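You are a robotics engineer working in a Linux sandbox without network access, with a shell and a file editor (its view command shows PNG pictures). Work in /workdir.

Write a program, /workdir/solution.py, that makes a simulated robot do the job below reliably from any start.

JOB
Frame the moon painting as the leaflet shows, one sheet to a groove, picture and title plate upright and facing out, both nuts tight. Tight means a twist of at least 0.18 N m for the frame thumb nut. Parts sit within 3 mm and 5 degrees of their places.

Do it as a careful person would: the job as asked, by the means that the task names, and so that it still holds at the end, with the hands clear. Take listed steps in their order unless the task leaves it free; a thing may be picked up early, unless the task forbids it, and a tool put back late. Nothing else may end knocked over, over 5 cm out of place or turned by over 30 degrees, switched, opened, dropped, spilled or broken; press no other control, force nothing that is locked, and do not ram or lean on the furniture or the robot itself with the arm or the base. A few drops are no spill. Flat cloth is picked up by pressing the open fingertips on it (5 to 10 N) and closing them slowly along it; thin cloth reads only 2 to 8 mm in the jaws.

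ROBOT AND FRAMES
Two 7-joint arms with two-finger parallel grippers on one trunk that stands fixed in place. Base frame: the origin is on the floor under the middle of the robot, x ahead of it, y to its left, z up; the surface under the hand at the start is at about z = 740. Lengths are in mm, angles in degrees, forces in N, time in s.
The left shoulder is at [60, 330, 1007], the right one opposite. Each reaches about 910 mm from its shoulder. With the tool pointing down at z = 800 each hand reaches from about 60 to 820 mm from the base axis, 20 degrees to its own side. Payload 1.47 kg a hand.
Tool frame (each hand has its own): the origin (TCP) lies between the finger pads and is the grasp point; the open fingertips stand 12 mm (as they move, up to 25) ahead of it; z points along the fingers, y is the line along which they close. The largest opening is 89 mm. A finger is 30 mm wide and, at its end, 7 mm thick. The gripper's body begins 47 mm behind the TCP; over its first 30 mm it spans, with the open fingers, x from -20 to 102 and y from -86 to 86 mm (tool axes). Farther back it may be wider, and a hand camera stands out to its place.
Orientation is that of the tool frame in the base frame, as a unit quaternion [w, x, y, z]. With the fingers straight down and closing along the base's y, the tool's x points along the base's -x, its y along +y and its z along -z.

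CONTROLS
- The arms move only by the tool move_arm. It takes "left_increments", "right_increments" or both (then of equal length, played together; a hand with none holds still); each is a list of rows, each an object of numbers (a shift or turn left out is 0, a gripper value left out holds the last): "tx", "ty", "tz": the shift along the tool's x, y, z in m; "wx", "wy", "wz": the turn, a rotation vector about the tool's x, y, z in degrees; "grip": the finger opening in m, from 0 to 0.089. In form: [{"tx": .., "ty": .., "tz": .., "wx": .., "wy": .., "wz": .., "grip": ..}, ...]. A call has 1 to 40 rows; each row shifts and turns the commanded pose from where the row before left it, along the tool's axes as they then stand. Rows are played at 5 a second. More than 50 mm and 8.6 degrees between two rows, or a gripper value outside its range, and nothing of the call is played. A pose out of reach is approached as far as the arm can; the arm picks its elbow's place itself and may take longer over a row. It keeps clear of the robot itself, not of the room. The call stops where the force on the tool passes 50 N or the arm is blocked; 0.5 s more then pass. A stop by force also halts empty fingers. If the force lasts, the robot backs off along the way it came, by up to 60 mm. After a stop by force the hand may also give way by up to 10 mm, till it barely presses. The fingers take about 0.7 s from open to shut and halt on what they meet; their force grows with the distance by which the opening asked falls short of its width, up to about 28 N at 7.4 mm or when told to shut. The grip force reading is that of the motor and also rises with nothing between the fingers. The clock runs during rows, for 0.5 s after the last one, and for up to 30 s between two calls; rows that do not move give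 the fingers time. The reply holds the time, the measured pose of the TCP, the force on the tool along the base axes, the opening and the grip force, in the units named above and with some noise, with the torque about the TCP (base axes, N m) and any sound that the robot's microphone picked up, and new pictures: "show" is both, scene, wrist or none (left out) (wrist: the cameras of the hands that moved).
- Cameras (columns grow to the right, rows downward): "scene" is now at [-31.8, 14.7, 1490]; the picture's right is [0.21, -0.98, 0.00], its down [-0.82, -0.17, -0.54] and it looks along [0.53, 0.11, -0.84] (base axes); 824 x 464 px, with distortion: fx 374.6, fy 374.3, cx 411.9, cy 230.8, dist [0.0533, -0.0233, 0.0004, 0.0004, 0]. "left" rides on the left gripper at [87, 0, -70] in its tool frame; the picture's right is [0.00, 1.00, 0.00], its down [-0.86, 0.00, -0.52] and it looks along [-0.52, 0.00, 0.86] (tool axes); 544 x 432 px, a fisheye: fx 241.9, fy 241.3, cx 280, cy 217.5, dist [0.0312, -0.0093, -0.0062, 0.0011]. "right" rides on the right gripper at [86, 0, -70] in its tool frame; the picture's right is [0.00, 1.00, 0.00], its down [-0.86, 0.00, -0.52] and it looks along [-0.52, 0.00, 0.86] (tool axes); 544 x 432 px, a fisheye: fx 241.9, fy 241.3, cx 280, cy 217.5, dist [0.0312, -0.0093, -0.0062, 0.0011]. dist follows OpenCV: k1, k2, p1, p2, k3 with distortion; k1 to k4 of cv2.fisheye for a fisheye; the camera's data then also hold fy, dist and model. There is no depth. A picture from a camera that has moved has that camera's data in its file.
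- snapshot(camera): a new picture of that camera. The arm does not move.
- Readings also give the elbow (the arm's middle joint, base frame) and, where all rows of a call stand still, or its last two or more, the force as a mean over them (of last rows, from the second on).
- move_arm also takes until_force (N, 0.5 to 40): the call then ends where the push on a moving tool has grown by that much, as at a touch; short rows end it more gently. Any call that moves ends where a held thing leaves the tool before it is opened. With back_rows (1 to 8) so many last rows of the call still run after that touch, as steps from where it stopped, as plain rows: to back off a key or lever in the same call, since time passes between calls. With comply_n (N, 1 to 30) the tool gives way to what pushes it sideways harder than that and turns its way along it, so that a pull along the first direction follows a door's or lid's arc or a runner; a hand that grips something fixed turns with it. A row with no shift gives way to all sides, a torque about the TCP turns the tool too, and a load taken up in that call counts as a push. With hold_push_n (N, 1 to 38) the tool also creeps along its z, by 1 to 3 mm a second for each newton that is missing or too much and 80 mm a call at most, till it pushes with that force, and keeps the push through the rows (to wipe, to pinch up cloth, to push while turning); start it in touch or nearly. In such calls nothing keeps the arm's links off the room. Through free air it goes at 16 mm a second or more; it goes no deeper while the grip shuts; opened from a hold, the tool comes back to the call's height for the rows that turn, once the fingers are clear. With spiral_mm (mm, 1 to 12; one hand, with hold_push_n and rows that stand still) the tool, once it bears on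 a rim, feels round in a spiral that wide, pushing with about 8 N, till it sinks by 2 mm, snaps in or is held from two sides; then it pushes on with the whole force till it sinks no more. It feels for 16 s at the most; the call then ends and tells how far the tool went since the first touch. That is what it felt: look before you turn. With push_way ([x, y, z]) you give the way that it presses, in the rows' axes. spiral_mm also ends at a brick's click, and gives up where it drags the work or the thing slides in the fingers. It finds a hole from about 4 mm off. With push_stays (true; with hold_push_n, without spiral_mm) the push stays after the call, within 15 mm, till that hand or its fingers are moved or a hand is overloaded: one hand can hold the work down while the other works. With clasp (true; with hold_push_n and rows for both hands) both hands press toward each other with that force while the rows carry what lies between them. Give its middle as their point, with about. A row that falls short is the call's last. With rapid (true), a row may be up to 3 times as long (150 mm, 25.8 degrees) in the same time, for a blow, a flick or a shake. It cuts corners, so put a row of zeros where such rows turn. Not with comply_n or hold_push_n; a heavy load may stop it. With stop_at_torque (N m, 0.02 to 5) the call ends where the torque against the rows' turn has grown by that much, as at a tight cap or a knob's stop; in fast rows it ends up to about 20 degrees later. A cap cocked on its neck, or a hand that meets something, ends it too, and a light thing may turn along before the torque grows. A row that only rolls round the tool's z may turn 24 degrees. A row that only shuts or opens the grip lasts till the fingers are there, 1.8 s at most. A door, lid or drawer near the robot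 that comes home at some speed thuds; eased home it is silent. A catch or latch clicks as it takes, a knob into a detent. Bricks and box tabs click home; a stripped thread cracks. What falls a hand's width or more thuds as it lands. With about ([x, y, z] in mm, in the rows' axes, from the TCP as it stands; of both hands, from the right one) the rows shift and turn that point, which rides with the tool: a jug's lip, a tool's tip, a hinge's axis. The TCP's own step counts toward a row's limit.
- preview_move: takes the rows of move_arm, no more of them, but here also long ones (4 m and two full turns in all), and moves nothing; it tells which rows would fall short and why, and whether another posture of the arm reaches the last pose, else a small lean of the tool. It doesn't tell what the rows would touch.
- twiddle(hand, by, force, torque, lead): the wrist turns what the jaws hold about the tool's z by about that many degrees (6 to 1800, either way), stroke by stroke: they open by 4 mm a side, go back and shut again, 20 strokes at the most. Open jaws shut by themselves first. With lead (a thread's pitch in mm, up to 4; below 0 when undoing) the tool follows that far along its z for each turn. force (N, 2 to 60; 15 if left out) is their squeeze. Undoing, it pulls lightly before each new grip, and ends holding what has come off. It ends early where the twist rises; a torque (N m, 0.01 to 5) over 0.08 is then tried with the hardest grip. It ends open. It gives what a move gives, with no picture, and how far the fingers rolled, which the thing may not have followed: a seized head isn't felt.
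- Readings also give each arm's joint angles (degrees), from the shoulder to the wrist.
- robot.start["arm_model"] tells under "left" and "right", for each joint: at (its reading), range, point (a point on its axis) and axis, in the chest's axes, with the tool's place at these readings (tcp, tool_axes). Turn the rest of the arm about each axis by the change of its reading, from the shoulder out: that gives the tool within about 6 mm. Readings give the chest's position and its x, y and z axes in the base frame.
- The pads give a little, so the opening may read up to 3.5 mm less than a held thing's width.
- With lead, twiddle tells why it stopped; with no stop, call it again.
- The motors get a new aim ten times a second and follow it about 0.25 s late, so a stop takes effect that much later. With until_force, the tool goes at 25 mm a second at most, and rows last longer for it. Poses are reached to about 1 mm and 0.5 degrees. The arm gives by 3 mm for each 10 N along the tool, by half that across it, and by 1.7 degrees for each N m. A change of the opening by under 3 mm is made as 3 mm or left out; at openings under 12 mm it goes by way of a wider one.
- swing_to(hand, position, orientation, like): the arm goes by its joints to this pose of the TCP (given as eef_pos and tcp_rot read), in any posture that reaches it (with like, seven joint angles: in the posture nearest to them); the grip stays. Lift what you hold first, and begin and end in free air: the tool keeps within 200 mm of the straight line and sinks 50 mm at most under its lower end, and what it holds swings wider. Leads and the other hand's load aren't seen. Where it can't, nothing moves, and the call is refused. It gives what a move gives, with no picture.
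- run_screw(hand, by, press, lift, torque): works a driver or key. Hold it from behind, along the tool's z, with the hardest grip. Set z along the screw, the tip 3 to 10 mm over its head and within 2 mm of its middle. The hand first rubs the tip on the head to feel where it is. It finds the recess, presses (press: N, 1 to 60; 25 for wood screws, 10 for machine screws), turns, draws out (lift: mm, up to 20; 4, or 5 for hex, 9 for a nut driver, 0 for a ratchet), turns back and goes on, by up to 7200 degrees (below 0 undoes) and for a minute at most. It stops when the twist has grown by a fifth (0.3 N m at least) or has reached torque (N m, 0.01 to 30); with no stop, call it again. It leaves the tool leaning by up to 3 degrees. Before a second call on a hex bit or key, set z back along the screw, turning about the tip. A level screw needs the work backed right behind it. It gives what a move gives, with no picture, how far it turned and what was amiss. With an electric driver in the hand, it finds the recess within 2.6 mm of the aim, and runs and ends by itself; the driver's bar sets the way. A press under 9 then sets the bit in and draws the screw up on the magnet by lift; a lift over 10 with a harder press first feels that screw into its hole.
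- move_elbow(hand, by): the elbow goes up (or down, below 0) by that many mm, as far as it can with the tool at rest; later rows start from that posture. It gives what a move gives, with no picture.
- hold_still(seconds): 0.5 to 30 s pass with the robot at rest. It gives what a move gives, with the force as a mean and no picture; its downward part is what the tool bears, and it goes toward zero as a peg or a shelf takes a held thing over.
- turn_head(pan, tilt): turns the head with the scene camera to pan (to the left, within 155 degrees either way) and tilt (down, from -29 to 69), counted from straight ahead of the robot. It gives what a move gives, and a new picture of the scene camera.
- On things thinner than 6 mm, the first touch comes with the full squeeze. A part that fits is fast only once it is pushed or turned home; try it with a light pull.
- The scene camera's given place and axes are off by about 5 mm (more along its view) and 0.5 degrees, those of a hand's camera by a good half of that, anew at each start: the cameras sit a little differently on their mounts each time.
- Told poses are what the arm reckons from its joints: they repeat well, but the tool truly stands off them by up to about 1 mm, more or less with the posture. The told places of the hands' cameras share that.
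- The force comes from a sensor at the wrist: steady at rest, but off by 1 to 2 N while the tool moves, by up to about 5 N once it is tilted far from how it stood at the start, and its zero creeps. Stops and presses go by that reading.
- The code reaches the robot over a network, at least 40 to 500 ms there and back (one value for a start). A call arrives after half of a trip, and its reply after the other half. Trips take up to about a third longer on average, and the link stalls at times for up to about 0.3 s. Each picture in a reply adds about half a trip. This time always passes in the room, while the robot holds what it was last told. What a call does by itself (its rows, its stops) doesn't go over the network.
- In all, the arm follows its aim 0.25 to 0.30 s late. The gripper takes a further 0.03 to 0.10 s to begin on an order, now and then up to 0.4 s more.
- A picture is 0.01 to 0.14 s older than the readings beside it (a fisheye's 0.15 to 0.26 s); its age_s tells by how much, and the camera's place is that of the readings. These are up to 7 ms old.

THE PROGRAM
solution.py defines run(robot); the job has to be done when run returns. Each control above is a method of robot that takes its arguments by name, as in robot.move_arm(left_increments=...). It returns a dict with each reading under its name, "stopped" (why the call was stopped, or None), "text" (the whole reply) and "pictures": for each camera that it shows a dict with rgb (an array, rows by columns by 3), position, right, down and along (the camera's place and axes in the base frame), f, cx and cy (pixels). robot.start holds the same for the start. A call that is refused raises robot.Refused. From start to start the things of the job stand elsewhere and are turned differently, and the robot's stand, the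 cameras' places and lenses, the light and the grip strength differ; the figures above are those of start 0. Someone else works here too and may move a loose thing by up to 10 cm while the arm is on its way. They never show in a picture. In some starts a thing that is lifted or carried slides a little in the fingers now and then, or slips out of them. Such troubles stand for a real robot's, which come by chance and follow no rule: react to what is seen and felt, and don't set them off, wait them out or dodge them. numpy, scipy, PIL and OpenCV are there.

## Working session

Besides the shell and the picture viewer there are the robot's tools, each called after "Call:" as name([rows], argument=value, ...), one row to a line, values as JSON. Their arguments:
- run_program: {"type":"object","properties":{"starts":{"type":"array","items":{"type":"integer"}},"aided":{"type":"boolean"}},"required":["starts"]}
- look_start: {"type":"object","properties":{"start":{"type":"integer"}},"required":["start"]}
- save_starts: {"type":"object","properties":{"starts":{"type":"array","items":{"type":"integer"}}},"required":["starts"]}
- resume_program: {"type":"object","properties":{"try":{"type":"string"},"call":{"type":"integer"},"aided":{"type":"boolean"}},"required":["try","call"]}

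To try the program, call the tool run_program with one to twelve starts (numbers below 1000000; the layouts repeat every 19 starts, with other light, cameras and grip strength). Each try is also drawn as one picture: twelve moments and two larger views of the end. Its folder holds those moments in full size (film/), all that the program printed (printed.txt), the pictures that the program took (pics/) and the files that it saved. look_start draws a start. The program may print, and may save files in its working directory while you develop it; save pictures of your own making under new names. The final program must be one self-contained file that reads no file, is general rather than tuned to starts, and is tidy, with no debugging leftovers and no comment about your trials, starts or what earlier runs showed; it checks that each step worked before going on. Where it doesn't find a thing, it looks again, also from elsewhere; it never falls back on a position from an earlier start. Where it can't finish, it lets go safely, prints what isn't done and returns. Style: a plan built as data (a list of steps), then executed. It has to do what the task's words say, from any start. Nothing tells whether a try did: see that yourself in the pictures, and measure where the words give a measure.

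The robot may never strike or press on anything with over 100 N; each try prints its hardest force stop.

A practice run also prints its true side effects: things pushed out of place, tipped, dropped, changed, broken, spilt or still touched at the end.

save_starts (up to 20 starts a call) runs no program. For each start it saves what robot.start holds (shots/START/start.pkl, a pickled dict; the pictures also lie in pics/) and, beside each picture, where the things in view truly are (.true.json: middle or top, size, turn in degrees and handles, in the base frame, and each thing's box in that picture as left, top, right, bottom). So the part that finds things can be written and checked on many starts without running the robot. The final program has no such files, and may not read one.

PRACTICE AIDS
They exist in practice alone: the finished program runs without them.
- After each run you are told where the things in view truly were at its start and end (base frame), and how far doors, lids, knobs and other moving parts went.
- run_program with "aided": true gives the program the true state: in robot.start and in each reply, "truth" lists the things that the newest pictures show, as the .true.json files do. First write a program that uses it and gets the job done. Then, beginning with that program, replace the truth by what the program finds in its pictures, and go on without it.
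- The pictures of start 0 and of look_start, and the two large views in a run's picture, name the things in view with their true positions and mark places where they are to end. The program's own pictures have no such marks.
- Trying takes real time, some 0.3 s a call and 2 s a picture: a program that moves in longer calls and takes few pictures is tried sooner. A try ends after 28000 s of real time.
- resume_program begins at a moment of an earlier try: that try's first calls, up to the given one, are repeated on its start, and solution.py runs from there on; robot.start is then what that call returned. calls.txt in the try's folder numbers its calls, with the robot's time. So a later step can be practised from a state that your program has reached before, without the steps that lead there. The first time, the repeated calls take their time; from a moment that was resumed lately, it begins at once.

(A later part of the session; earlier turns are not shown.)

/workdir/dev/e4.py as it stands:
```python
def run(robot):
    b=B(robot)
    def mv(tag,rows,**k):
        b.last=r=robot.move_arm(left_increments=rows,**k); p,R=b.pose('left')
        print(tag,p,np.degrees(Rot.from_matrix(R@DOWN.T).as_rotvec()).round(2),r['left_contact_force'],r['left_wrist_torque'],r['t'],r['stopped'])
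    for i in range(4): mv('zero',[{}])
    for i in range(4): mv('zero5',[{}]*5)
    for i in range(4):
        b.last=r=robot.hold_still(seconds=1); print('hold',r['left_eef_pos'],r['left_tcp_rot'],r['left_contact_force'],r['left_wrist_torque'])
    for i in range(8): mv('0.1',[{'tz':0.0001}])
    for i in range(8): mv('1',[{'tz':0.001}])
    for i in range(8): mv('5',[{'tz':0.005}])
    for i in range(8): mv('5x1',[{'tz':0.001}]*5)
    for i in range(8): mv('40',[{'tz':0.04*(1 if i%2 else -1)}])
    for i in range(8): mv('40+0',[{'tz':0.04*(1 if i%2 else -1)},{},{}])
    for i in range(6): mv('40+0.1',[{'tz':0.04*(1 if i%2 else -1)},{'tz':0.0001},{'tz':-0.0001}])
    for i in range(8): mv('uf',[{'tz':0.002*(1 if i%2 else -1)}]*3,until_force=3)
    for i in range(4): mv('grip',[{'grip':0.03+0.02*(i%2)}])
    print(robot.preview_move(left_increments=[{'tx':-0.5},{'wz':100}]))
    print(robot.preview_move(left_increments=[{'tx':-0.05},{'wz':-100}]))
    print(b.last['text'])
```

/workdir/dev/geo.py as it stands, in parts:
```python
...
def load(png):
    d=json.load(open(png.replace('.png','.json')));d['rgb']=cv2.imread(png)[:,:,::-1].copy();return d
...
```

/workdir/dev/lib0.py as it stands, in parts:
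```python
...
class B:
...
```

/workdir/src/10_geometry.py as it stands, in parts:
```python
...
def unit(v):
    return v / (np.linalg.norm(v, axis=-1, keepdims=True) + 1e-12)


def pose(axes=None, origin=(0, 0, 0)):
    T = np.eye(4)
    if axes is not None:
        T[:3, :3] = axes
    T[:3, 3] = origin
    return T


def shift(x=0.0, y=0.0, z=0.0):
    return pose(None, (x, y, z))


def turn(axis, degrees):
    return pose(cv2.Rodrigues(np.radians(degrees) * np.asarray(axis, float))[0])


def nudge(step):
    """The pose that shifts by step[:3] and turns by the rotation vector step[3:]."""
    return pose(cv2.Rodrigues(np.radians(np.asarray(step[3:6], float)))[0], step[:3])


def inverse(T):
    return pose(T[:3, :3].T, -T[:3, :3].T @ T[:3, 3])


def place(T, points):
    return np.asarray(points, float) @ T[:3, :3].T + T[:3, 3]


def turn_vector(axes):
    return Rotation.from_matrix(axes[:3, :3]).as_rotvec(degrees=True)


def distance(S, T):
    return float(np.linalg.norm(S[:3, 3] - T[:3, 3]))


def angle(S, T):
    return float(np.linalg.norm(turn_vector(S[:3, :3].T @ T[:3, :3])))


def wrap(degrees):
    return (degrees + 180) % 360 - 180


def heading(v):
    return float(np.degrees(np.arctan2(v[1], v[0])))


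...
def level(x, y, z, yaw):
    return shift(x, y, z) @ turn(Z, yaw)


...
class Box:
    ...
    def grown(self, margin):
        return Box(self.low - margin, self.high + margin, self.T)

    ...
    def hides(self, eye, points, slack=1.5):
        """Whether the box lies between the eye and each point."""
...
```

View /workdir/pics/a.png

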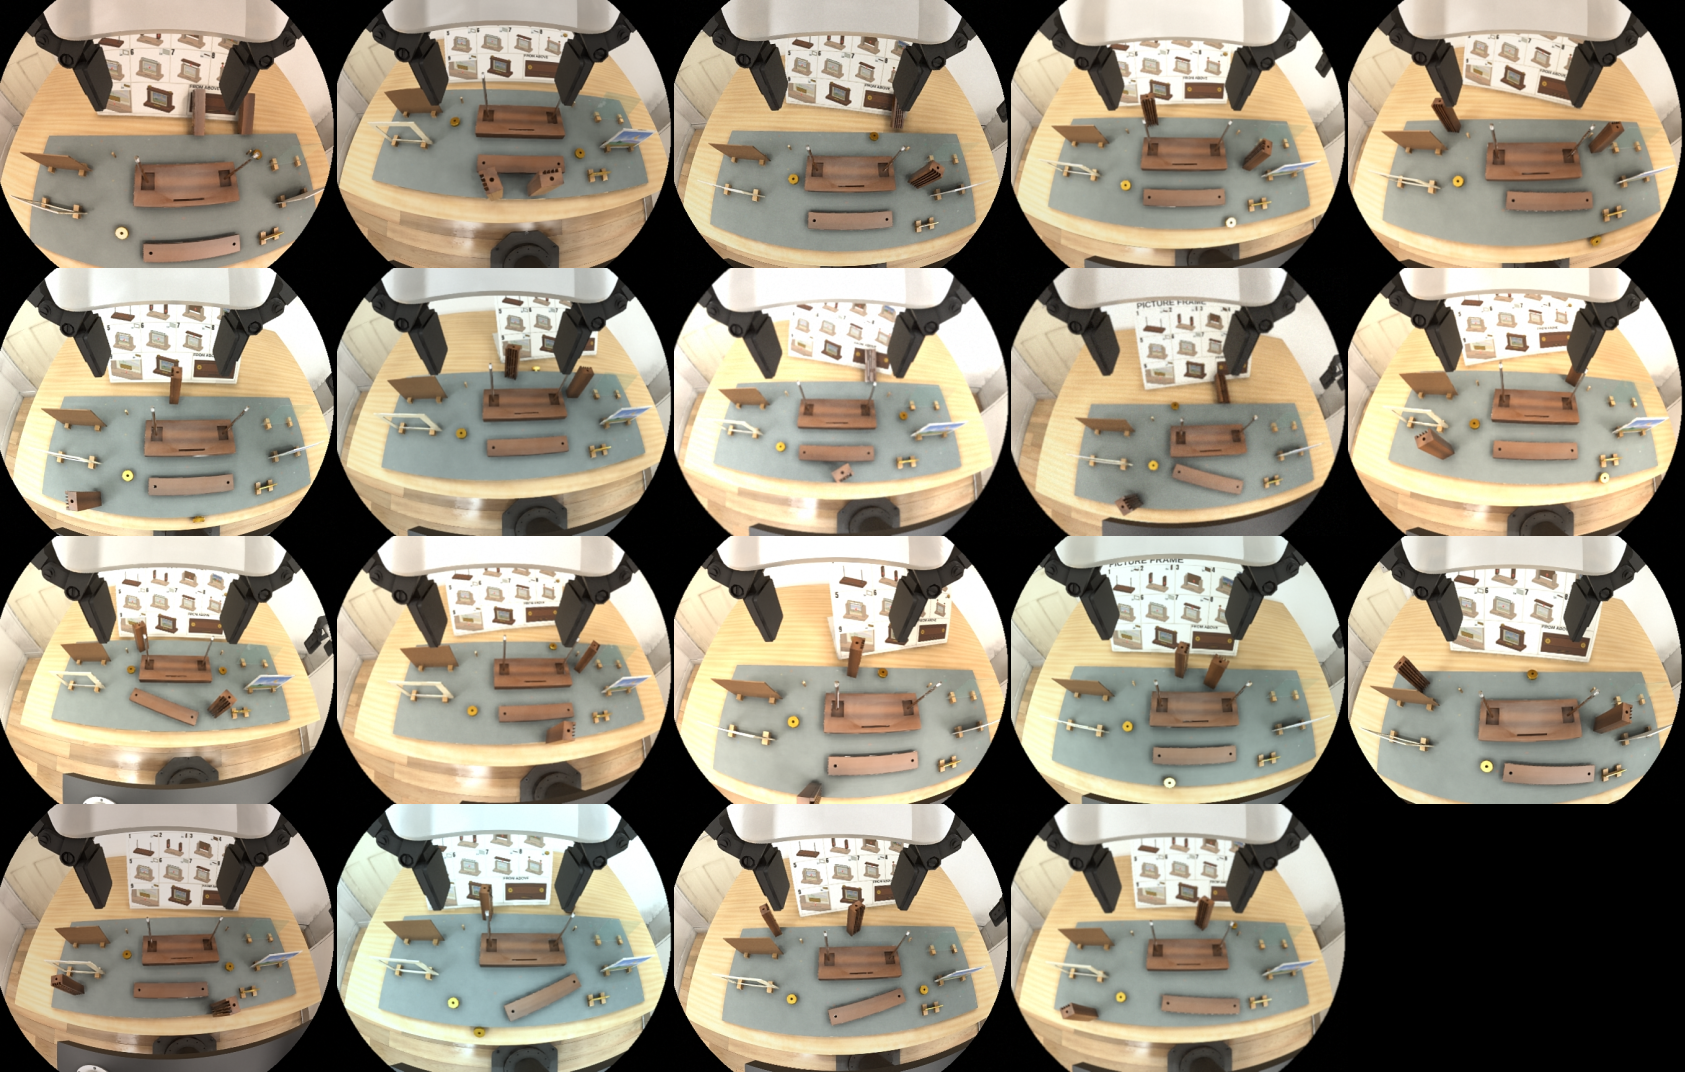

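```bash
cd /workdir; cat > src/20_things.py <<'E'
# ---------------------------------------------------------------- the things of the job
# The board's frame lies in the middle of its top, x away from the robot and z up. The foot's frame
# lies under its middle, with the same axes. The other parts have theirs in their middles.

BOARD = Box((-160, -400, -12), (160, 400, 0))
FOOT = Box((-45, -110, 0), (45, 110, 22))
FOOT_ON_BOARD = shift(30)
FRAME_X = 8.0                       # the frame's middle plane, on the foot
ROD_Y, ROD_TOP, ROD_RADIUS = 85.0, 153.0, 2.5
POCKET_Y, POCKET_FLOOR = 83.0, 16.0
SLOT_X, SLOT_FLOOR = -32.5, 14.0
SIDE = Box((-12.5, -18, -56), (12.5, 18, 56))       # grooves toward +x, their mouths at +z
SIDE_HOLE_X, HOLE_RADIUS = -2.0, 3.5
GROOVES = (9.75, 3.25, -3.25, -9.75)                # from the back of the frame to its front
SIDE_TOP = POCKET_FLOOR + 112
SHEET = Box((-1, -74, -52.5), (1, 74, 52.5))
RAIL = Box((-20, -98, -7), (20, 98, 7))
PLATE = Box((-1, -30, -11), (1, 30, 11))
NUT_RADIUS, NUT_HEIGHT = 13.0, 14.0
NUT = Box((-13, -13, -7), (13, 13, 7))
STAND_FLOOR = 4.0
STANDS = {'backing board': (60, 290), 'moon painting': (-45, -290), 'window mount': (-45, 290),
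          'acrylic pane': (60, -290), 'title plate': (-115, -190)}
PEGS = ((105, 170), (105, -170))


class Edges:
    """Points on the edges of a thing, with the edge's direction and the normals of its two faces.

    A point with two normals counts where it lies on the outline, one with a single normal (a rim,
    a mark) wherever its face is seen.
    """

    def __init__(self, rows=()):
        self.rows = np.vstack([np.zeros((0, 12)), *rows])

    def __add__(self, other):
        return Edges([self.rows, other.rows])

    def at(self, T):
        rows = (self.rows.reshape(-1, 3) @ T[:3, :3].T).reshape(-1, 12)
        rows[:, :3] += T[:3, 3]
        return Edges([rows])

    def where(self, test):
        return Edges([self.rows[test(self.rows[:, :3])]])

    def seen_from(self, eye):
        points, along, first, second = np.split(self.rows, 4, axis=1)
        sight = unit(eye - points)
        a, b = (first * sight).sum(1), (second * sight).sum(1)
        keep = np.where(second.any(1), (a > 0) != (b > 0), a > 0.2)
        return points[keep], along[keep]


def line(start, end, spacing, first, second=(0, 0, 0), trim=1.5):
    start, end = np.asarray(start, float), np.asarray(end, float)
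    length = np.linalg.norm(end - start)
    steps = np.linspace(trim, length - trim, max(2, int(length / spacing))) / length
    rest = np.tile(np.r_[unit(end - start), first, second], (len(steps), 1))
    return Edges([np.c_[start + steps[:, None] * (end - start), rest]])


def rim(x, y, z, half_x, half_y, spacing):
    corners = [vec(x + a * half_x, y + b * half_y, z) for a, b in ((-1, -1), (1, -1), (1, 1), (-1, 1))]
    return sum((line(corners[i - 1], corners[i], spacing, Z) for i in range(4)), Edges())


def circle(centre, radius, count, normal=Z, outline=False):
    """A circle round the z axis: a mark on a face, or with outline the edge of a cylinder's end."""
    angles = np.linspace(0, 2 * np.pi, count, endpoint=False)
    out = np.c_[np.cos(angles), np.sin(angles), 0 * angles]
    return Edges([np.c_[centre + radius * out, np.cross(Z, out), np.tile(normal, (count, 1)), out * outline]])


def box_edges(box, spacing):
    edges, ends = Edges(), (box.low, box.high)
    for i in range(3):
        j, k = (i + 1) % 3, (i + 2) % 3
        if box.high[i] - box.low[i] < 4:
            continue
        for a, b in itertools.product((0, 1), repeat=2):
            start, end = box.low.copy(), box.high.copy()
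            start[j] = end[j] = ends[a][j]
            start[k] = end[k] = ends[b][k]
            edges += line(start, end, spacing, np.eye(3)[j] * (2 * a - 1), np.eye(3)[k] * (2 * b - 1))
    return edges.at(box.T)


BOARD_EDGES = rim(0, 0, 0, 160, 400, 12)
FOOT_EDGES = (box_edges(FOOT, 4) + rim(SLOT_X, 0, 22, 1.75, 31.25, 4).where(lambda p: np.abs(p[:, 1]) < 31))
POCKET_EDGES = {side: rim(FRAME_X, side * POCKET_Y, 22, 19, 13.5, 4) for side in (1, -1)}


E
cat > src/30_vision.py <<'E'
# ---------------------------------------------------------------- pictures and the edge fit

class View:
    """A picture with its camera. For a hand's camera, tool is the hand's pose and mount the camera's on it."""

    def __init__(self, picture, mount=None, opening=None):
        self.picture = picture
        axes = np.array([picture['right'], picture['down'], picture['along']], float).T
        self.told = pose(Rotation.from_matrix(axes).as_matrix(), picture['position'])
        self.mount, self.opening = mount, opening
        self.tool = None if mount is None else self.told @ inverse(mount.told)
        self.rgb = np.ascontiguousarray(picture['rgb'], np.uint8)
        self.lab = cv2.cvtColor(self.rgb.astype(np.float32) / 255, cv2.COLOR_RGB2Lab)
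        self.valid = self.clear_pixels()
        self.blockers = [] if mount is None else [box.at(self.tool) for box in finger_boxes(opening)]

    @property
    def camera(self):
        return self.told if self.mount is None else self.told @ self.mount.error

    @property
    def eye(self):
        return self.camera[:3, 3]

    def clear_pixels(self):
        """The pixels that show the room: inside the lens's circle and not on the gripper's body."""
        height, width = self.rgb.shape[:2]
        v, u = np.mgrid[:height, :width]
        clear = (u > 2) & (v > 2) & (u < width - 3) & (v < height - 3)
        if self.mount is not None:
            clear &= np.hypot(u - self.picture['cx'], v - self.picture['cy']) < 1.08 * self.picture['f']
            clear &= v < self.picture['cy'] + 0.58 * self.picture['f']
        return clear.astype(np.uint8)

    def pixels(self, q):
        """Where points given in the camera's frame lie in the picture."""
        p, k = self.picture, self.picture['dist']
        if p['model'] == 'fisheye':
            r = np.hypot(q[..., 0], q[..., 1]) + 1e-9
            theta = np.minimum(np.arctan2(r, q[..., 2]), 1.45)
            t = theta * theta
            scale = theta * (1 + t * (k[0] + t * (k[1] + t * (k[2] + t * k[3])))) / r
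            x, y = q[..., 0] * scale, q[..., 1] * scale
        else:
            depth = np.maximum(q[..., 2], 1.0)
            a, b = np.clip(q[..., 0] / depth, -1.6, 1.6), np.clip(q[..., 1] / depth, -1.2, 1.2)
            t = a * a + b * b
            scale = 1 + t * (k[0] + t * (k[1] + t * k[4]))
            x = a * scale + 2 * k[2] * a * b + k[3] * (t + 2 * a * a)
            y = b * scale + k[2] * (t + 2 * b * b) + 2 * k[3] * a * b
        return np.stack([p['f'] * x + p['cx'], p['fy'] * y + p['cy']], -1)

    def project(self, points):
        return self.pixels(place(inverse(self.camera), points))

    def shows(self, points, blockers=()):
        """Which of the points lie in plain view."""
        seen = sample(self.valid, self.project(points), cv2.INTER_NEAREST) > 0
        for box in (*self.blockers, *blockers):
            seen &= ~box.hides(self.eye, points)
        return seen


class Mount:
    """Where a hand's camera is told to sit on the tool, and by how much it is found to be off."""

    def __init__(self, tool, picture):
        self.told = inverse(tool) @ View(picture).told
        self.error = np.eye(4)


def sample(image, pixels, method=cv2.INTER_LINEAR):
    """The image's values at any array of pixel positions, zero outside it."""
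    shape, width = pixels.shape[:-1], 1024
    flat = pixels.reshape(-1, 2).astype(np.float32)
    padded = np.vstack([flat, np.zeros((width - len(flat) % width, 2), np.float32)])
    values = cv2.remap(image, padded.reshape(-1, width, 2), None, method)
    return values.reshape(-1, *image.shape[2:])[:len(flat)].reshape(shape + image.shape[2:])


class Term:
    """Edges to be matched in one view. where(x) is the thing's pose in the camera's frame for the unknowns x."""

    def __init__(self, view, edges, where, blockers=(), weight=1.0, colour=(1.0, 2.0, 1.5), least=1.0):
        self.view, self.edges, self.where, self.blockers = view, edges, where, blockers
        self.weight, self.colour, self.least = weight, np.float32(colour), least
        self.points = self.normals = self.found = self.strength = None

    def match(self, x, reach):
        """Look for the picture's edge across each model edge, up to reach pixels away."""
        view, T = self.view, self.where(x)
        points, along = self.edges.seen_from(inverse(T)[:3, 3])
        keep = view.shows(place(view.camera @ T, points), self.blockers)
        self.points, along = points[keep], along[keep]
        centres = view.pixels(place(T, self.points))
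        along = unit(view.pixels(place(T, self.points + 0.2 * along)) - centres)
        self.normals = along[:, ::-1] * (1, -1)
        steps = np.arange(-reach - 1.0, reach + 1.01, 0.5)
        spots = centres[:, None] + steps[:, None] * self.normals[:, None]
        profile = sum(sample(view.lab, spots + d * along[:, None]) for d in (-1.5, -0.5, 0.5, 1.5)) / 4
        slope = np.linalg.norm((profile[:, 3:] - profile[:, :-3]) * self.colour, axis=2) / 1.5
        slope = np.concatenate([slope[:, :1], (slope[:, 1:] + slope[:, :-1]) / 2, slope[:, -1:]], 1)
        steps = steps[1:-1]
        peak = (slope[:, 1:-1] >= slope[:, :-2]) & (slope[:, 1:-1] > slope[:, 2:])
        merit = peak * np.minimum(slope[:, 1:-1], 8 + 0.2 * slope[:, 1:-1]) / (1 + (steps[1:-1] / reach) ** 2)
        best, rows = merit.argmax(1) + 1, np.arange(len(centres))
        before, at, after = (slope[rows, best + d] for d in (-1, 0, 1))
        offset = steps[best] + 0.25 * np.clip((before - after) / np.minimum(before - 2 * at + after, -1e-6), -1, 1)
        self.found = centres + offset[:, None] * self.normals
        self.strength = np.clip((at - self.least) / (3 * self.least), 0, 1) * (merit.max(1, initial=0) > 0)

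    def misses(self, x):
        return ((self.view.pixels(place(self.where(x), self.points)) - self.found) * self.normals).sum(1)


class Fit:
    """The unknowns x that lay the terms' edges on those of the pictures. spread is their likely size."""

    def __init__(self, terms, spread, reaches=(8, 5, 3, 2, 2)):
        spread = np.asarray(spread, float)
        self.terms, self.x = terms, np.zeros(len(spread))
        for reach in reaches:
            for term in terms:
                term.match(self.x, reach)
            slopes = np.vstack([self.slopes(term) for term in terms])
            trust = np.concatenate([term.strength * term.weight for term in terms])
            misses, start = np.concatenate([term.misses(self.x) for term in terms]), self.x
            for scale in (0.6 * reach, 0.35 * reach, 0.25 * reach, 0.25 * reach):
                weights = trust / (1 + ((misses + slopes @ (self.x - start)) / scale) ** 2) ** 2 / (1 + scale) ** 2
                normal = slopes.T @ (slopes * weights[:, None]) + np.diag(spread ** -2.0)
                self.x = start - np.linalg.solve(normal, slopes.T @ (weights * misses) + start / spread ** 2)
        self.doubt = np.sqrt(np.diag(np.linalg.inv(normal)))
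        self.hits = [term.strength * (np.abs(term.misses(self.x)) < 0.9) for term in terms]
        self.count = sum(len(hits) for hits in self.hits)
        self.support = float(sum(hits.sum() for hits in self.hits) / max(self.count, 1))

    def slopes(self, term):
        base, T = term.misses(self.x), term.where(self.x)
        slopes = np.zeros((len(base), len(self.x)))
        for i, step in enumerate(np.eye(len(self.x)) * 0.01):
            if not np.array_equal(term.where(self.x + step), T):
                slopes[:, i] = (term.misses(self.x + step) - base) / 0.01
        return slopes


E
cat > src/00_head.py <<'E'
"""Frame the moon painting as the leaflet shows."""

import itertools

import cv2
import numpy as np
from scipy import ndimage
from scipy.spatial.transform import Rotation

E
cat > src/25_gripper.py <<'E'
# ---------------------------------------------------------------- the gripper

def tip_reach(opening):
    """How far the fingertips stand ahead of the TCP."""
    return float(np.interp(opening, (0, 20, 36, 50, 70, 89), (24.1, 25.1, 24.6, 22.9, 18.6, 12.3)))


def finger_boxes(opening):
    """Boxes round both fingers and their links, in the tool's frame."""
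    half, tip = opening / 2, tip_reach(opening)
    boxes = []
    for side in (1, -1):
        boxes.append(Box((-16, side * (half - 0.5), tip - 45), (16, side * (half + 9), tip + 0.5)))
        boxes.append(Box((-11, side * half, tip - 50), (11, side * (half + 16), tip - 5)))
        boxes.append(Box((-17, side * min(half, 20), -50), (17, side * (half + 24), tip - 38)))
    return boxes


E
cat > dev/dv.py <<'E'
import sys,glob,json,pickle,os
src=''.join(open(f).read() for f in sorted(glob.glob('/workdir/src/*.py')))
exec(compile(src,'src','exec'))
np.set_printoptions(precision=2,suppress=True,linewidth=170)
def loadpic(png):
    d=json.load(open(png.replace('.png','.json')));d['rgb']=cv2.imread(png)[:,:,::-1].copy();return d
def qpose(r,h):
    q=r[h+'_tcp_rot'];return pose(Rotation.from_quat([q[1],q[2],q[3],q[0]]).as_matrix(),r[h+'_eef_pos'])
def tile(ims,cols):
    H=max(i.shape[0] for i in ims);W=max(i.shape[1] for i in ims)
    rows=(len(ims)+cols-1)//cols
    M=np.zeros((rows*H,cols*W,3),np.uint8)
    for k,i in enumerate(ims):
        if i.ndim==2: i=np.dstack([i]*3)
        M[k//cols*H:k//cols*H+i.shape[0],k%cols*W:k%cols*W+i.shape[1]]=i
    return M
def draw(view,terms=(),x=None,sc=2,crop=None,pts=None):
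    im=cv2.resize(view.rgb[:,:,::-1],None,fx=sc,fy=sc,interpolation=cv2.INTER_CUBIC)
    for t in terms:
        if t.view is not view: continue
        px=view.pixels(place(t.where(x),t.points));m=t.misses(x)
        for p,mm,s in zip(px,m,t.strength):
            c=(0,255,0) if abs(mm)<0.9 and s>0.3 else (0,0,255)
            cv2.circle(im,tuple(int(round(a)) for a in (p+0.5)*sc-0.5),1 if sc>1.5 else 0,c,-1)
    if pts is not None:
        for p in view.project(pts): cv2.circle(im,tuple(int(round(a)) for a in (p+0.5)*sc-0.5),1 if sc>1.5 else 0,(255,0,255),-1)
    if crop: im=im[int(crop[1]*sc):int(crop[3]*sc),int(crop[0]*sc):int(crop[2]*sc)]
    return im
def ortho(view,T,ur,vr,sc=10,gr=5,gamma=0.7):
    U,V=np.meshgrid(np.arange(ur[0],ur[1],1/sc),np.arange(vr[0],vr[1],1/sc))
    m=view.project(place(T,np.stack([U,V,0*U],-1))).astype(np.float32)
    im=cv2.remap(view.rgb,m[...,0],m[...,1],cv2.INTER_CUBIC)[:,:,::-1].copy()
    im=(255*(im/255.)**gamma).astype(np.uint8)
    if gr:
        for a in np.arange(np.ceil(ur[0]/gr)*gr,ur[1],gr):
            for b in np.arange(np.ceil(vr[0]/gr)*gr,vr[1],gr):
                cv2.circle(im,(int(round((a-ur[0])*sc)),int(round((b-vr[0])*sc))),1,(0,255,0),-1)
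            cv2.putText(im,'%d'%a,(int((a-ur[0])*sc)-6,10),0,0.35,(0,255,255),1)
        for b in np.arange(np.ceil(vr[0]/gr)*gr,vr[1],gr): cv2.putText(im,'%d'%b,(0,int((b-vr[0])*sc)+4),0,0.35,(0,255,255),1)
    return im
E
cat > dev/cal1.py <<'E'
from dv import *
import time
st=pickle.load(open('shots/1/start.pkl','rb'))
M=Mount(qpose(st,'left'),st['pictures']['left']);print(M.told)
fs=[('003',n,88.8) for n in (0,3,6,8,10,20,22,26,28,30,33,37)]+[('004',n,o) for n,o in ((10,88.8),(17,70),(24,50),(31,36),(38,20),(45,0),(49,88.8),(51,88.8),(56,88.8),(65,36))]
V=[View(loadpic('runs/%s_start1/pics/%03d_left.png'%(r,n)),M,o) for r,n,o in fs]
import re
f5=sorted(glob.glob('runs/005_start1/pics/*left.png'))[1:3]
V+=[View(loadpic(f),M,36) for f in f5]
B0=level(540,111,752,-2);F0=B0@FOOT_ON_BOARD
def P(a): return level(a[0],a[1],a[2],a[3])
terms=[]
blk=[SIDE.at(level(400,85,808,5)).grown(3),SIDE.at(level(397,174,808,112)).grown(3)]
for i,v in enumerate(V):
    cam=lambda x,v=v,i=i: inverse(shift(*x[13+3*i:16+3*i])@v.told@nudge(x[:6]))
    terms.append(Term(v,BOARD_EDGES,lambda x,c=cam:c(x)@B0@P(x[6:10]),blk+[FOOT.at(F0)]))
    terms.append(Term(v,FOOT_EDGES+POCKET_EDGES[1]+POCKET_EDGES[-1],lambda x,c=cam:c(x)@F0@P([x[10],x[11],x[8],x[12]]),blk))
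t=time.time()
f=Fit(terms,[3,3,3,.4,.4,.4,5,5,3,1,5,5,1]+[0.4]*3*len(V),(8,5,3,2,2,2))
print(time.time()-t,f.support,f.count);print(f.x[:6],f.x[6:10],f.x[10:13]);print(f.doubt[:13]);print(f.x[13:].reshape(-1,3).T)
M.error=nudge(f.x[:6]);B=B0@P(f.x[6:10]);F=F0@P([f.x[10],f.x[11],f.x[8],f.x[12]])
pickle.dump((f.x,B,F),open('dev/cal1.pkl','wb'))
print(B[:3,3],heading(B[:,0]),F[:3,3],heading(F[:,0]))
if __name__=='__main__':
    cv2.imwrite('pics/a.png',tile([draw(V[i],terms,f.x,1.7) for i in (5,6,8,13)],2))
    # per-edge residuals in mm
    import collections
    acc=collections.defaultdict(list)
    for t in terms:
        m=t.misses(f.x);T=t.where(f.x)
        for ax in (0,1):
            d=((t.view.pixels(place(T,t.points+0.1*np.eye(3)[ax]))-t.view.pixels(place(T,t.points)))*t.normals).sum(1)/0.1
            for p,mm,dd,s in zip(t.points,m,d,t.strength):
                if abs(dd)>0.5 and s>.5 and abs(mm)<1.8: acc[(t.edges is BOARD_EDGES,ax,round(p[ax],2),round(p[2]))].append(-mm/dd)
    for k in sorted(acc):
        if len(acc[k])>25: print(k,len(acc[k]),'%.2f +- %.2f'%(np.median(acc[k]),np.std(acc[k])))
E
python3 dev/cal1.py
```

```text
[[ -0.    -0.86  -0.52  86.2 ]
 [  1.    -0.    -0.    -0.43]
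 [  0.    -0.52   0.86 -70.3 ]
 [  0.     0.     0.     1.  ]]
1.4534022808074951 0.737114667892456 5913
[ 0.68  0.23  3.11  0.32  0.27 -0.2 ] [ 0.83 -0.55  0.16  0.47] [ 0.84 -0.64  0.41]
[0.3  0.44 0.64 0.04 0.04 0.04 0.25 0.51 0.78 0.04 0.25 0.27 0.07]
[[-0.    0.2  -0.02 -0.09 -0.02  0.01  0.23  0.32  0.2  -0.01 -0.05 -0.12 -0.18 -0.    0.01  0.13 -0.16 -0.25 -0.06 -0.05 -0.14 -0.07  0.02  0.08]
 [ 0.1   0.08 -0.04  0.    0.02 -0.04 -0.21  0.21 -0.1  -0.1  -0.07 -0.14  0.08  0.05  0.09  0.1   0.12  0.06 -0.23 -0.37  0.01  0.12  0.2   0.06]
 [ 0.16  0.24 -0.01 -0.02  0.06  0.17  0.16  0.26  0.15 -0.2  -0.34  0.11 -0.14 -0.13 -0.1  -0.03 -0.27 -0.16  0.08  0.22 -0.14  0.03 -0.04 -0.05]]
[540.81 110.42 752.16] -1.532411976276864 [570.8  109.29 752.16] -1.5857373943188906
(False, 0, np.float64(-45.0), 0) 499 1.48 +- 0.75
(False, 0, np.float64(-45.0), 22) 123 0.08 +- 0.41
(False, 0, np.float64(-34.25), 22) 178 0.10 +- 0.34
(False, 0, np.float64(-30.75), 22) 162 0.30 +- 0.40
(False, 0, np.float64(-11.0), 22) 111 0.09 +- 0.40
(False, 0, np.float64(27.0), 22) 90 -0.43 +- 0.34
(False, 0, np.float64(45.0), 0) 26 0.45 +- 0.38
(False, 0, np.float64(45.0), 22) 413 -0.60 +- 0.39
(False, 1, np.float64(-110.0), 22) 177 1.10 +- 0.56
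(False, 1, np.float64(-96.5), 22) 58 1.35 +- 0.71
(False, 1, np.float64(-69.5), 22) 68 1.55 +- 1.43
(False, 1, np.float64(69.5), 22) 142 -0.43 +- 0.90
(False, 1, np.float64(96.5), 22) 130 -0.55 +- 0.62
(False, 1, np.float64(110.0), 0) 178 -0.30 +- 0.62
(False, 1, np.float64(110.0), 22) 162 0.06 +- 0.47
(True, 0, np.float64(-160.0), 0) 521 -0.03 +- 0.35
(True, 0, np.float64(160.0), 0) 462 0.06 +- 0.34
```

View /workdir/pics/a.png

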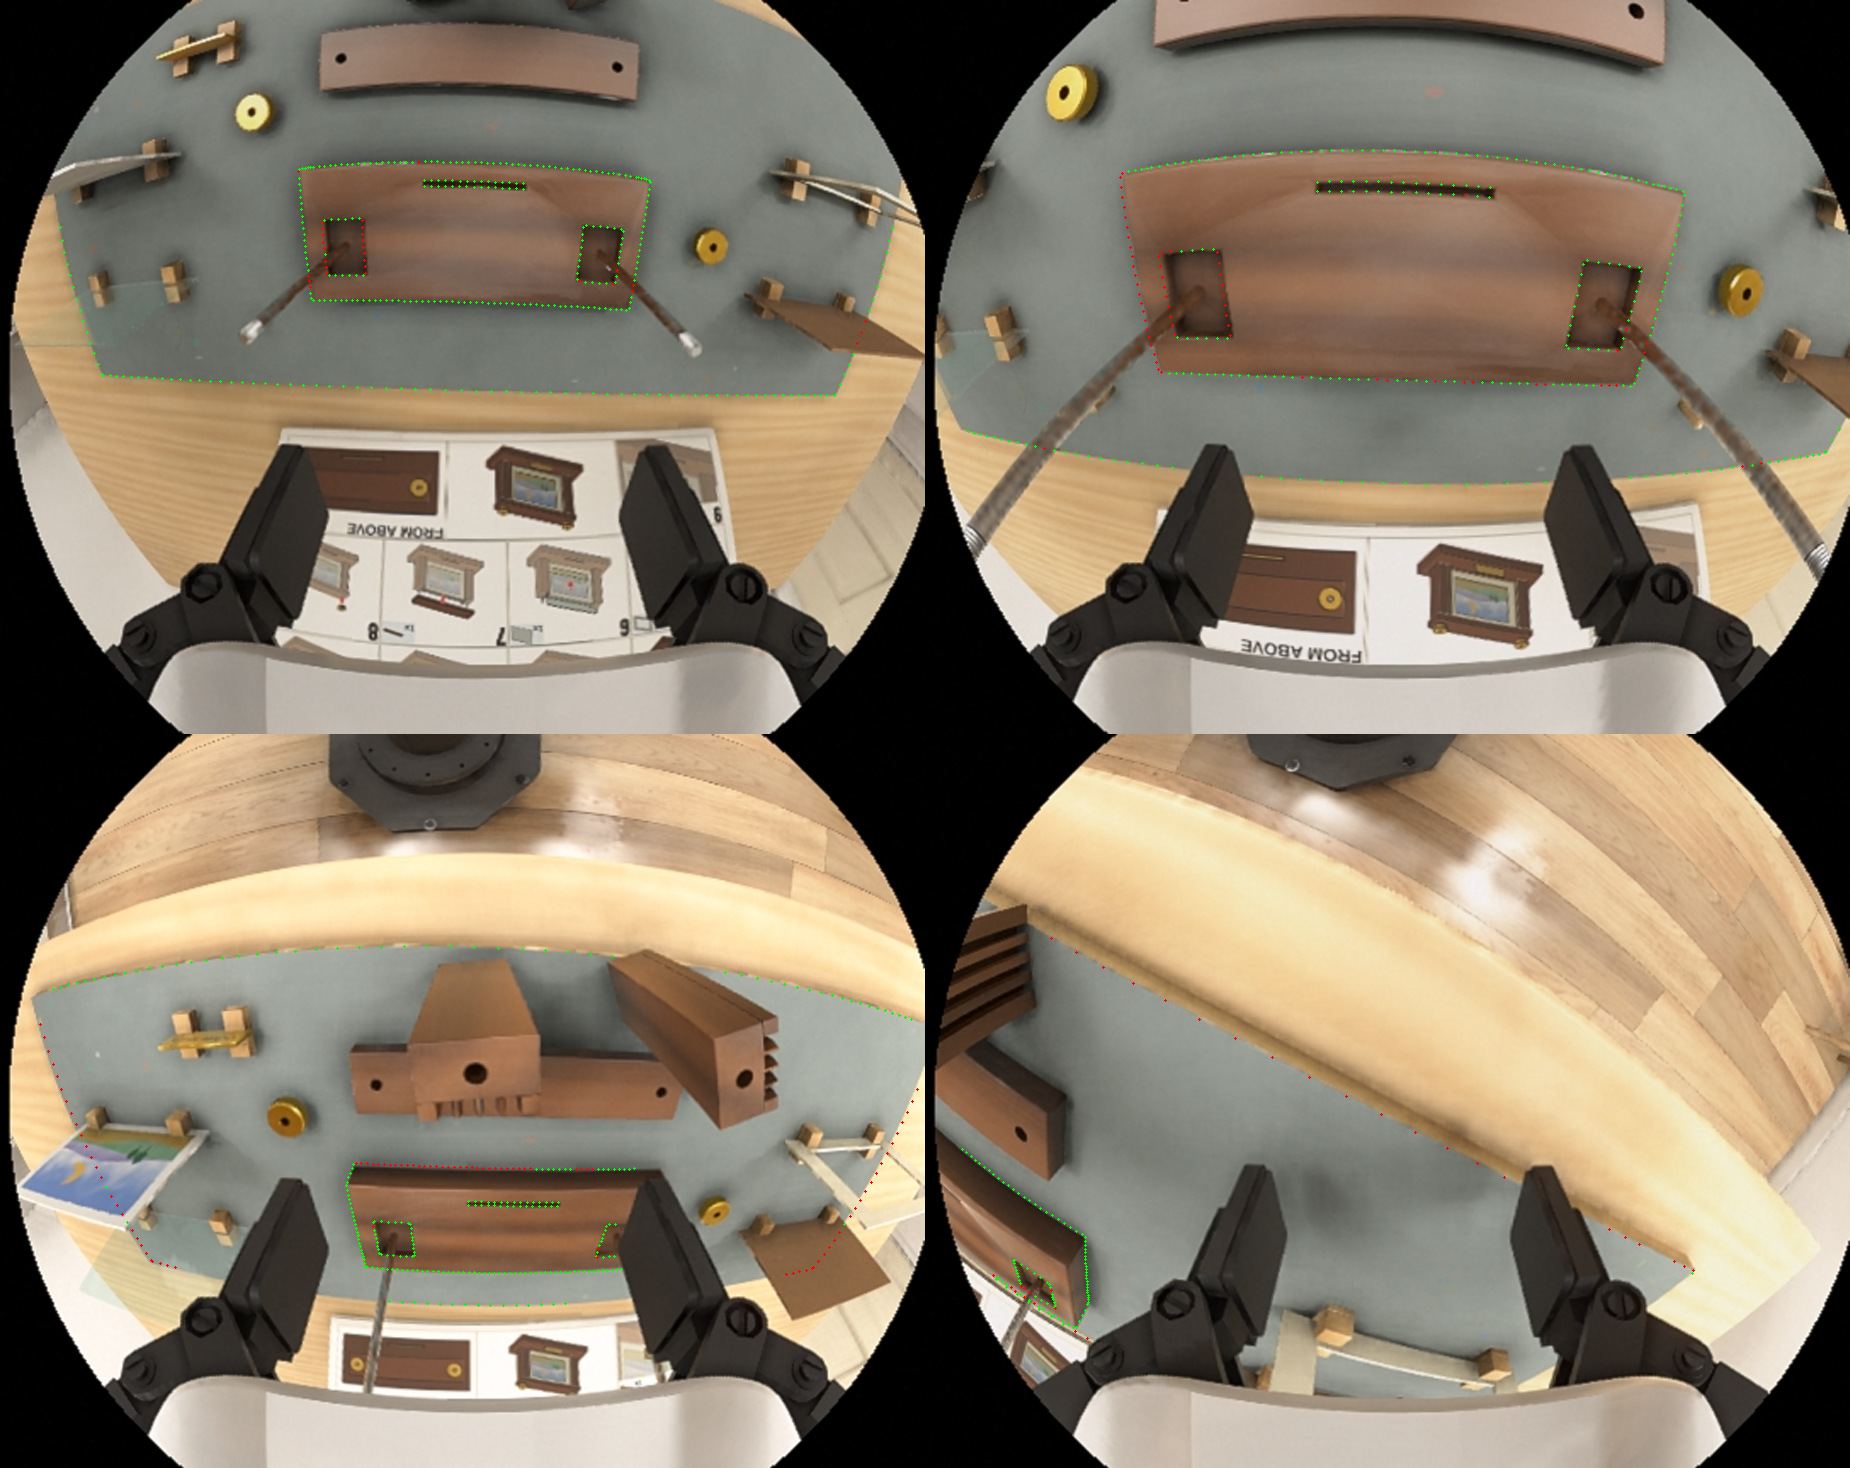

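```bash
cd /workdir; cat > src/50_hand.py <<'E'
# ---------------------------------------------------------------- moving a hand

DOWN = turn(Y, 180)                 # fingers down, the hand's camera toward the robot


class Trouble(Exception):
    """A step did not go as planned."""


class Slipped(Trouble):
    """The held thing has left the fingers."""


def pointing_down(x, y, z, yaw):
    return level(x, y, z, yaw) @ DOWN


def lean_and_twist(T):
    """A tool's orientation as a twist about the vertical, followed by a lean (a rotation vector)."""
    axis = np.cross(-Z, T[:3, 2])
    lean = unit(axis) * np.degrees(np.arctan2(np.linalg.norm(axis), -T[2, 2]))
    return lean, heading((nudge(np.r_[0, 0, 0, -lean]) @ T @ DOWN)[:3, 0])


def between(S, T, extra_twist=0.0, step=45.0, swing=8.0):
    """Poses along the straight way from S to T, the last being T."""
    (lean0, twist0), (lean1, twist1) = lean_and_twist(S), lean_and_twist(T)
    twist = wrap(twist1 - twist0) + extra_twist
    count = int(max(distance(S, T) / step, (abs(twist) + np.linalg.norm(lean1 - lean0)) / swing)) + 1
    return [nudge(np.r_[S[:3, 3] + s * (T[:3, 3] - S[:3, 3]), lean0 + s * (lean1 - lean0)])
            @ turn(Z, twist0 + s * twist) @ DOWN for s in np.arange(1, count + 1) / count]


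def rows_through(start, poses):
    rows = []
    for T in poses:
        step = inverse(start) @ T
        values = np.r_[step[:3, 3] / 1000, turn_vector(step)]
        rows.append({key: float(value) for key, value in zip(('tx', 'ty', 'tz', 'wx', 'wy', 'wz'), values)})
        start = T
    return rows


class Hand:
    """One arm: its readings, the pose it was last told to hold (aim), and its camera."""

    ARM_LENGTH, WRIST_BEHIND, WRIST_OFFSET = 649.0, 247.0, 76.0

    def __init__(self, robot, name):
        self.robot, self.name, self.reply = robot, name, robot.start
        self.sign = 1 if name == 'left' else -1
        self.aim = self.pose
        self.mount = Mount(self.aim, robot.start['pictures'][name])
        chest = np.array(robot.start['chest position'])
        self.shoulder = chest + robot.start['arm_model'][name]['point'][0]

    def reading(self, key):
        return np.array(self.reply[f'{self.name}_{key}'], float)

    @property
    def pose(self):
        w, x, y, z = self.reading('tcp_rot')
        return pose(Rotation.from_quat([x, y, z, w]).as_matrix(), self.reading('eef_pos'))

    @property
    def opening(self):
        return float(self.reading('opening'))

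    @property
    def force(self):
        return self.reading('contact_force')

    def look(self):
        self.play([{}])
        return View(self.robot.snapshot(camera=self.name)['pictures'][self.name], self.mount, self.opening)

    def spare_reach(self, T):
        """By how much the arm is longer than it needs to be for this pose."""
        to_wrist = T[:3, 3] - self.WRIST_BEHIND * T[:3, 2] - self.shoulder
        across = unit(to_wrist - (to_wrist @ T[:3, 2]) * T[:3, 2])
        return self.ARM_LENGTH - float(np.linalg.norm(to_wrist - self.WRIST_OFFSET * across))

    def roll(self, T):
        """About where the last joint stands at this pose, from -180 to 180."""
        return (self.sign * (lean_and_twist(T)[1] - heading(T[:3, 3] - self.shoulder))) % 360 - 180

    def windings(self, S, T, roll):
        """The whole turns to add on the way from S to T, with the last joint at roll; the likeliest first."""
        swing = wrap(heading(T[:3, 3] - self.shoulder) - heading(S[:3, 3] - self.shoulder))
        twist = wrap(lean_and_twist(T)[1] - lean_and_twist(S)[1])
        ends = {extra: roll + self.sign * (twist + extra - swing) for extra in (0, 360, -360)}
        return sorted((extra for extra in ends if abs(ends[extra]) < 215), key=lambda extra: abs(ends[extra]))

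    def reaches(self, poses):
        """Whether the robot says that it can pass through these poses from where it is."""
        if len(poses) > 40:
            poses = [poses[i] for i in np.linspace(0, len(poses) - 1, 40).round().astype(int)]
        try:
            reply = self.robot.preview_move(**{f'{self.name}_increments': rows_through(self.aim, poses)})
        except self.robot.Refused:
            return False
        return 'fall short' not in reply['text']

    def play(self, rows, **options):
        """One call of move_arm. Gives why it stopped, if it did."""
        self.reply = self.robot.move_arm(**{f'{self.name}_increments': rows}, **options)
        stopped = self.reply['stopped']
        if stopped and 'as much as was asked' not in stopped:
            self.aim = self.pose
            raise (Slipped if 'left the tool' in stopped else Trouble)(f'{self.name} hand {stopped}')
        return stopped

    def follow(self, poses, opening=None, **options):
        """Pass through the poses. True if a touch (until_force) ended the move."""
        for first in range(0, len(poses), 40):
            part, start = poses[first:first + 40], self.aim
            rows = rows_through(start, part)
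            if opening is not None:
                rows[0]['grip'] = opening / 1000
            if self.play(rows, **options):
                nearest = min(part, key=lambda T: distance(T, self.pose))
                way = unit(part[-1][:3, 3] - start[:3, 3])
                self.aim = shift(*(way * (way @ (self.pose[:3, 3] - nearest[:3, 3])))) @ nearest
                return True
            self.aim = part[-1]
            self.resync()
        return False

    def resync(self):
        """Keep the reckoned aim from drifting off the one that the robot holds."""
        off = inverse(self.aim) @ self.pose
        if np.linalg.norm(off[:3, 3]) > 5 or angle(self.aim, self.pose) > 3:
            self.aim = self.pose
            raise Trouble(f'{self.name} hand fell short of its pose')
        if np.linalg.norm(self.force) < 2.5:
            self.aim = self.aim @ nudge(0.3 * np.r_[off[:3, 3], turn_vector(off)])

    def move(self, T, step=45.0, opening=None, **options):
        return self.follow(between(self.aim, T, 0, step), opening, **options)

    def touch(self, T, force, step=2.0):
        """Go toward T until something pushes back with the force. True if it did."""
        return self.move(T, step, until_force=force)

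    def grip(self, opening):
        self.play([{'grip': opening / 1000}, {}])


E
cat > dev/build.sh <<'E'
#!/bin/bash
# build.sh [extra files]: concatenate the sources into solution.py
cd /workdir; cat src/*.py "$@" > solution.py; python3 -m py_compile solution.py && wc -l solution.py
E
chmod +x dev/build.sh
cat > dev/x_survey.py <<'E'
import pickle
def travel(h,T,opening=None):
    roll=h.reading('joint angles')[6]
    for extra in h.windings(h.aim,T,roll):
        way=between(h.aim,T,extra)
        if h.reaches(way):
            h.follow(way,opening); print(h.name,T[:3,3].round(),round(lean_and_twist(T)[1]),'spare %.0f roll %.0f'%(h.spare_reach(T),h.roll(T)),h.reading('joint angles')); return True
    print('unreachable',h.name,T[:3,3].round(),round(lean_and_twist(T)[1]),'spare %.0f roll %.0f'%(h.spare_reach(T),h.roll(T))); return False
def run(robot):
    L,R=Hand(robot,'left'),Hand(robot,'right')
    b=[t for t in robot.start['truth'] if t['name']=='picture frame board'][0]
    B=level(b['centre'][0],b['centre'][1],752,b['yaw']+90)
    out=[]
    def shot(h):
        v=h.look(); out.append((h.name,v.picture,h.opening))
    travel(R,pointing_down(300,-430,1100,0)); travel(L,pointing_down(300,560,1100,60))
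    r=robot.turn_head(pan=heading(B[:3,3]),tilt=52); out.append(('scene',r['pictures']['scene'],None)); truth=r['truth']
    for x,y,z,yaw,o in ((-20,230,270,45,89),(130,140,290,20,89),(-60,60,250,0,60),(30,-20,230,90,30),(-90,0,250,180,89),(110,-60,290,0,89)):
        if travel(L,B@pointing_down(x,y,z,yaw),o): shot(L)
    travel(L,pointing_down(300,560,1100,60))
    for x,y,z,yaw,o in ((-20,-260,270,0,89),(110,-200,290,0,60),(0,-120,230,-90,30),(-90,-120,250,-180,89)):
        if travel(R,B@pointing_down(x,y,z,yaw),o): shot(R)
    travel(R,pointing_down(300,-430,1100,0))
    r=robot.snapshot(camera='scene')
    pickle.dump(dict(views=out,mounts={h.name:h.mount.told for h in (L,R)},truth=r['truth']),open('survey.pkl','wb'))
E
dev/build.sh dev/x_survey.py
```

```text
561 solution.py
```

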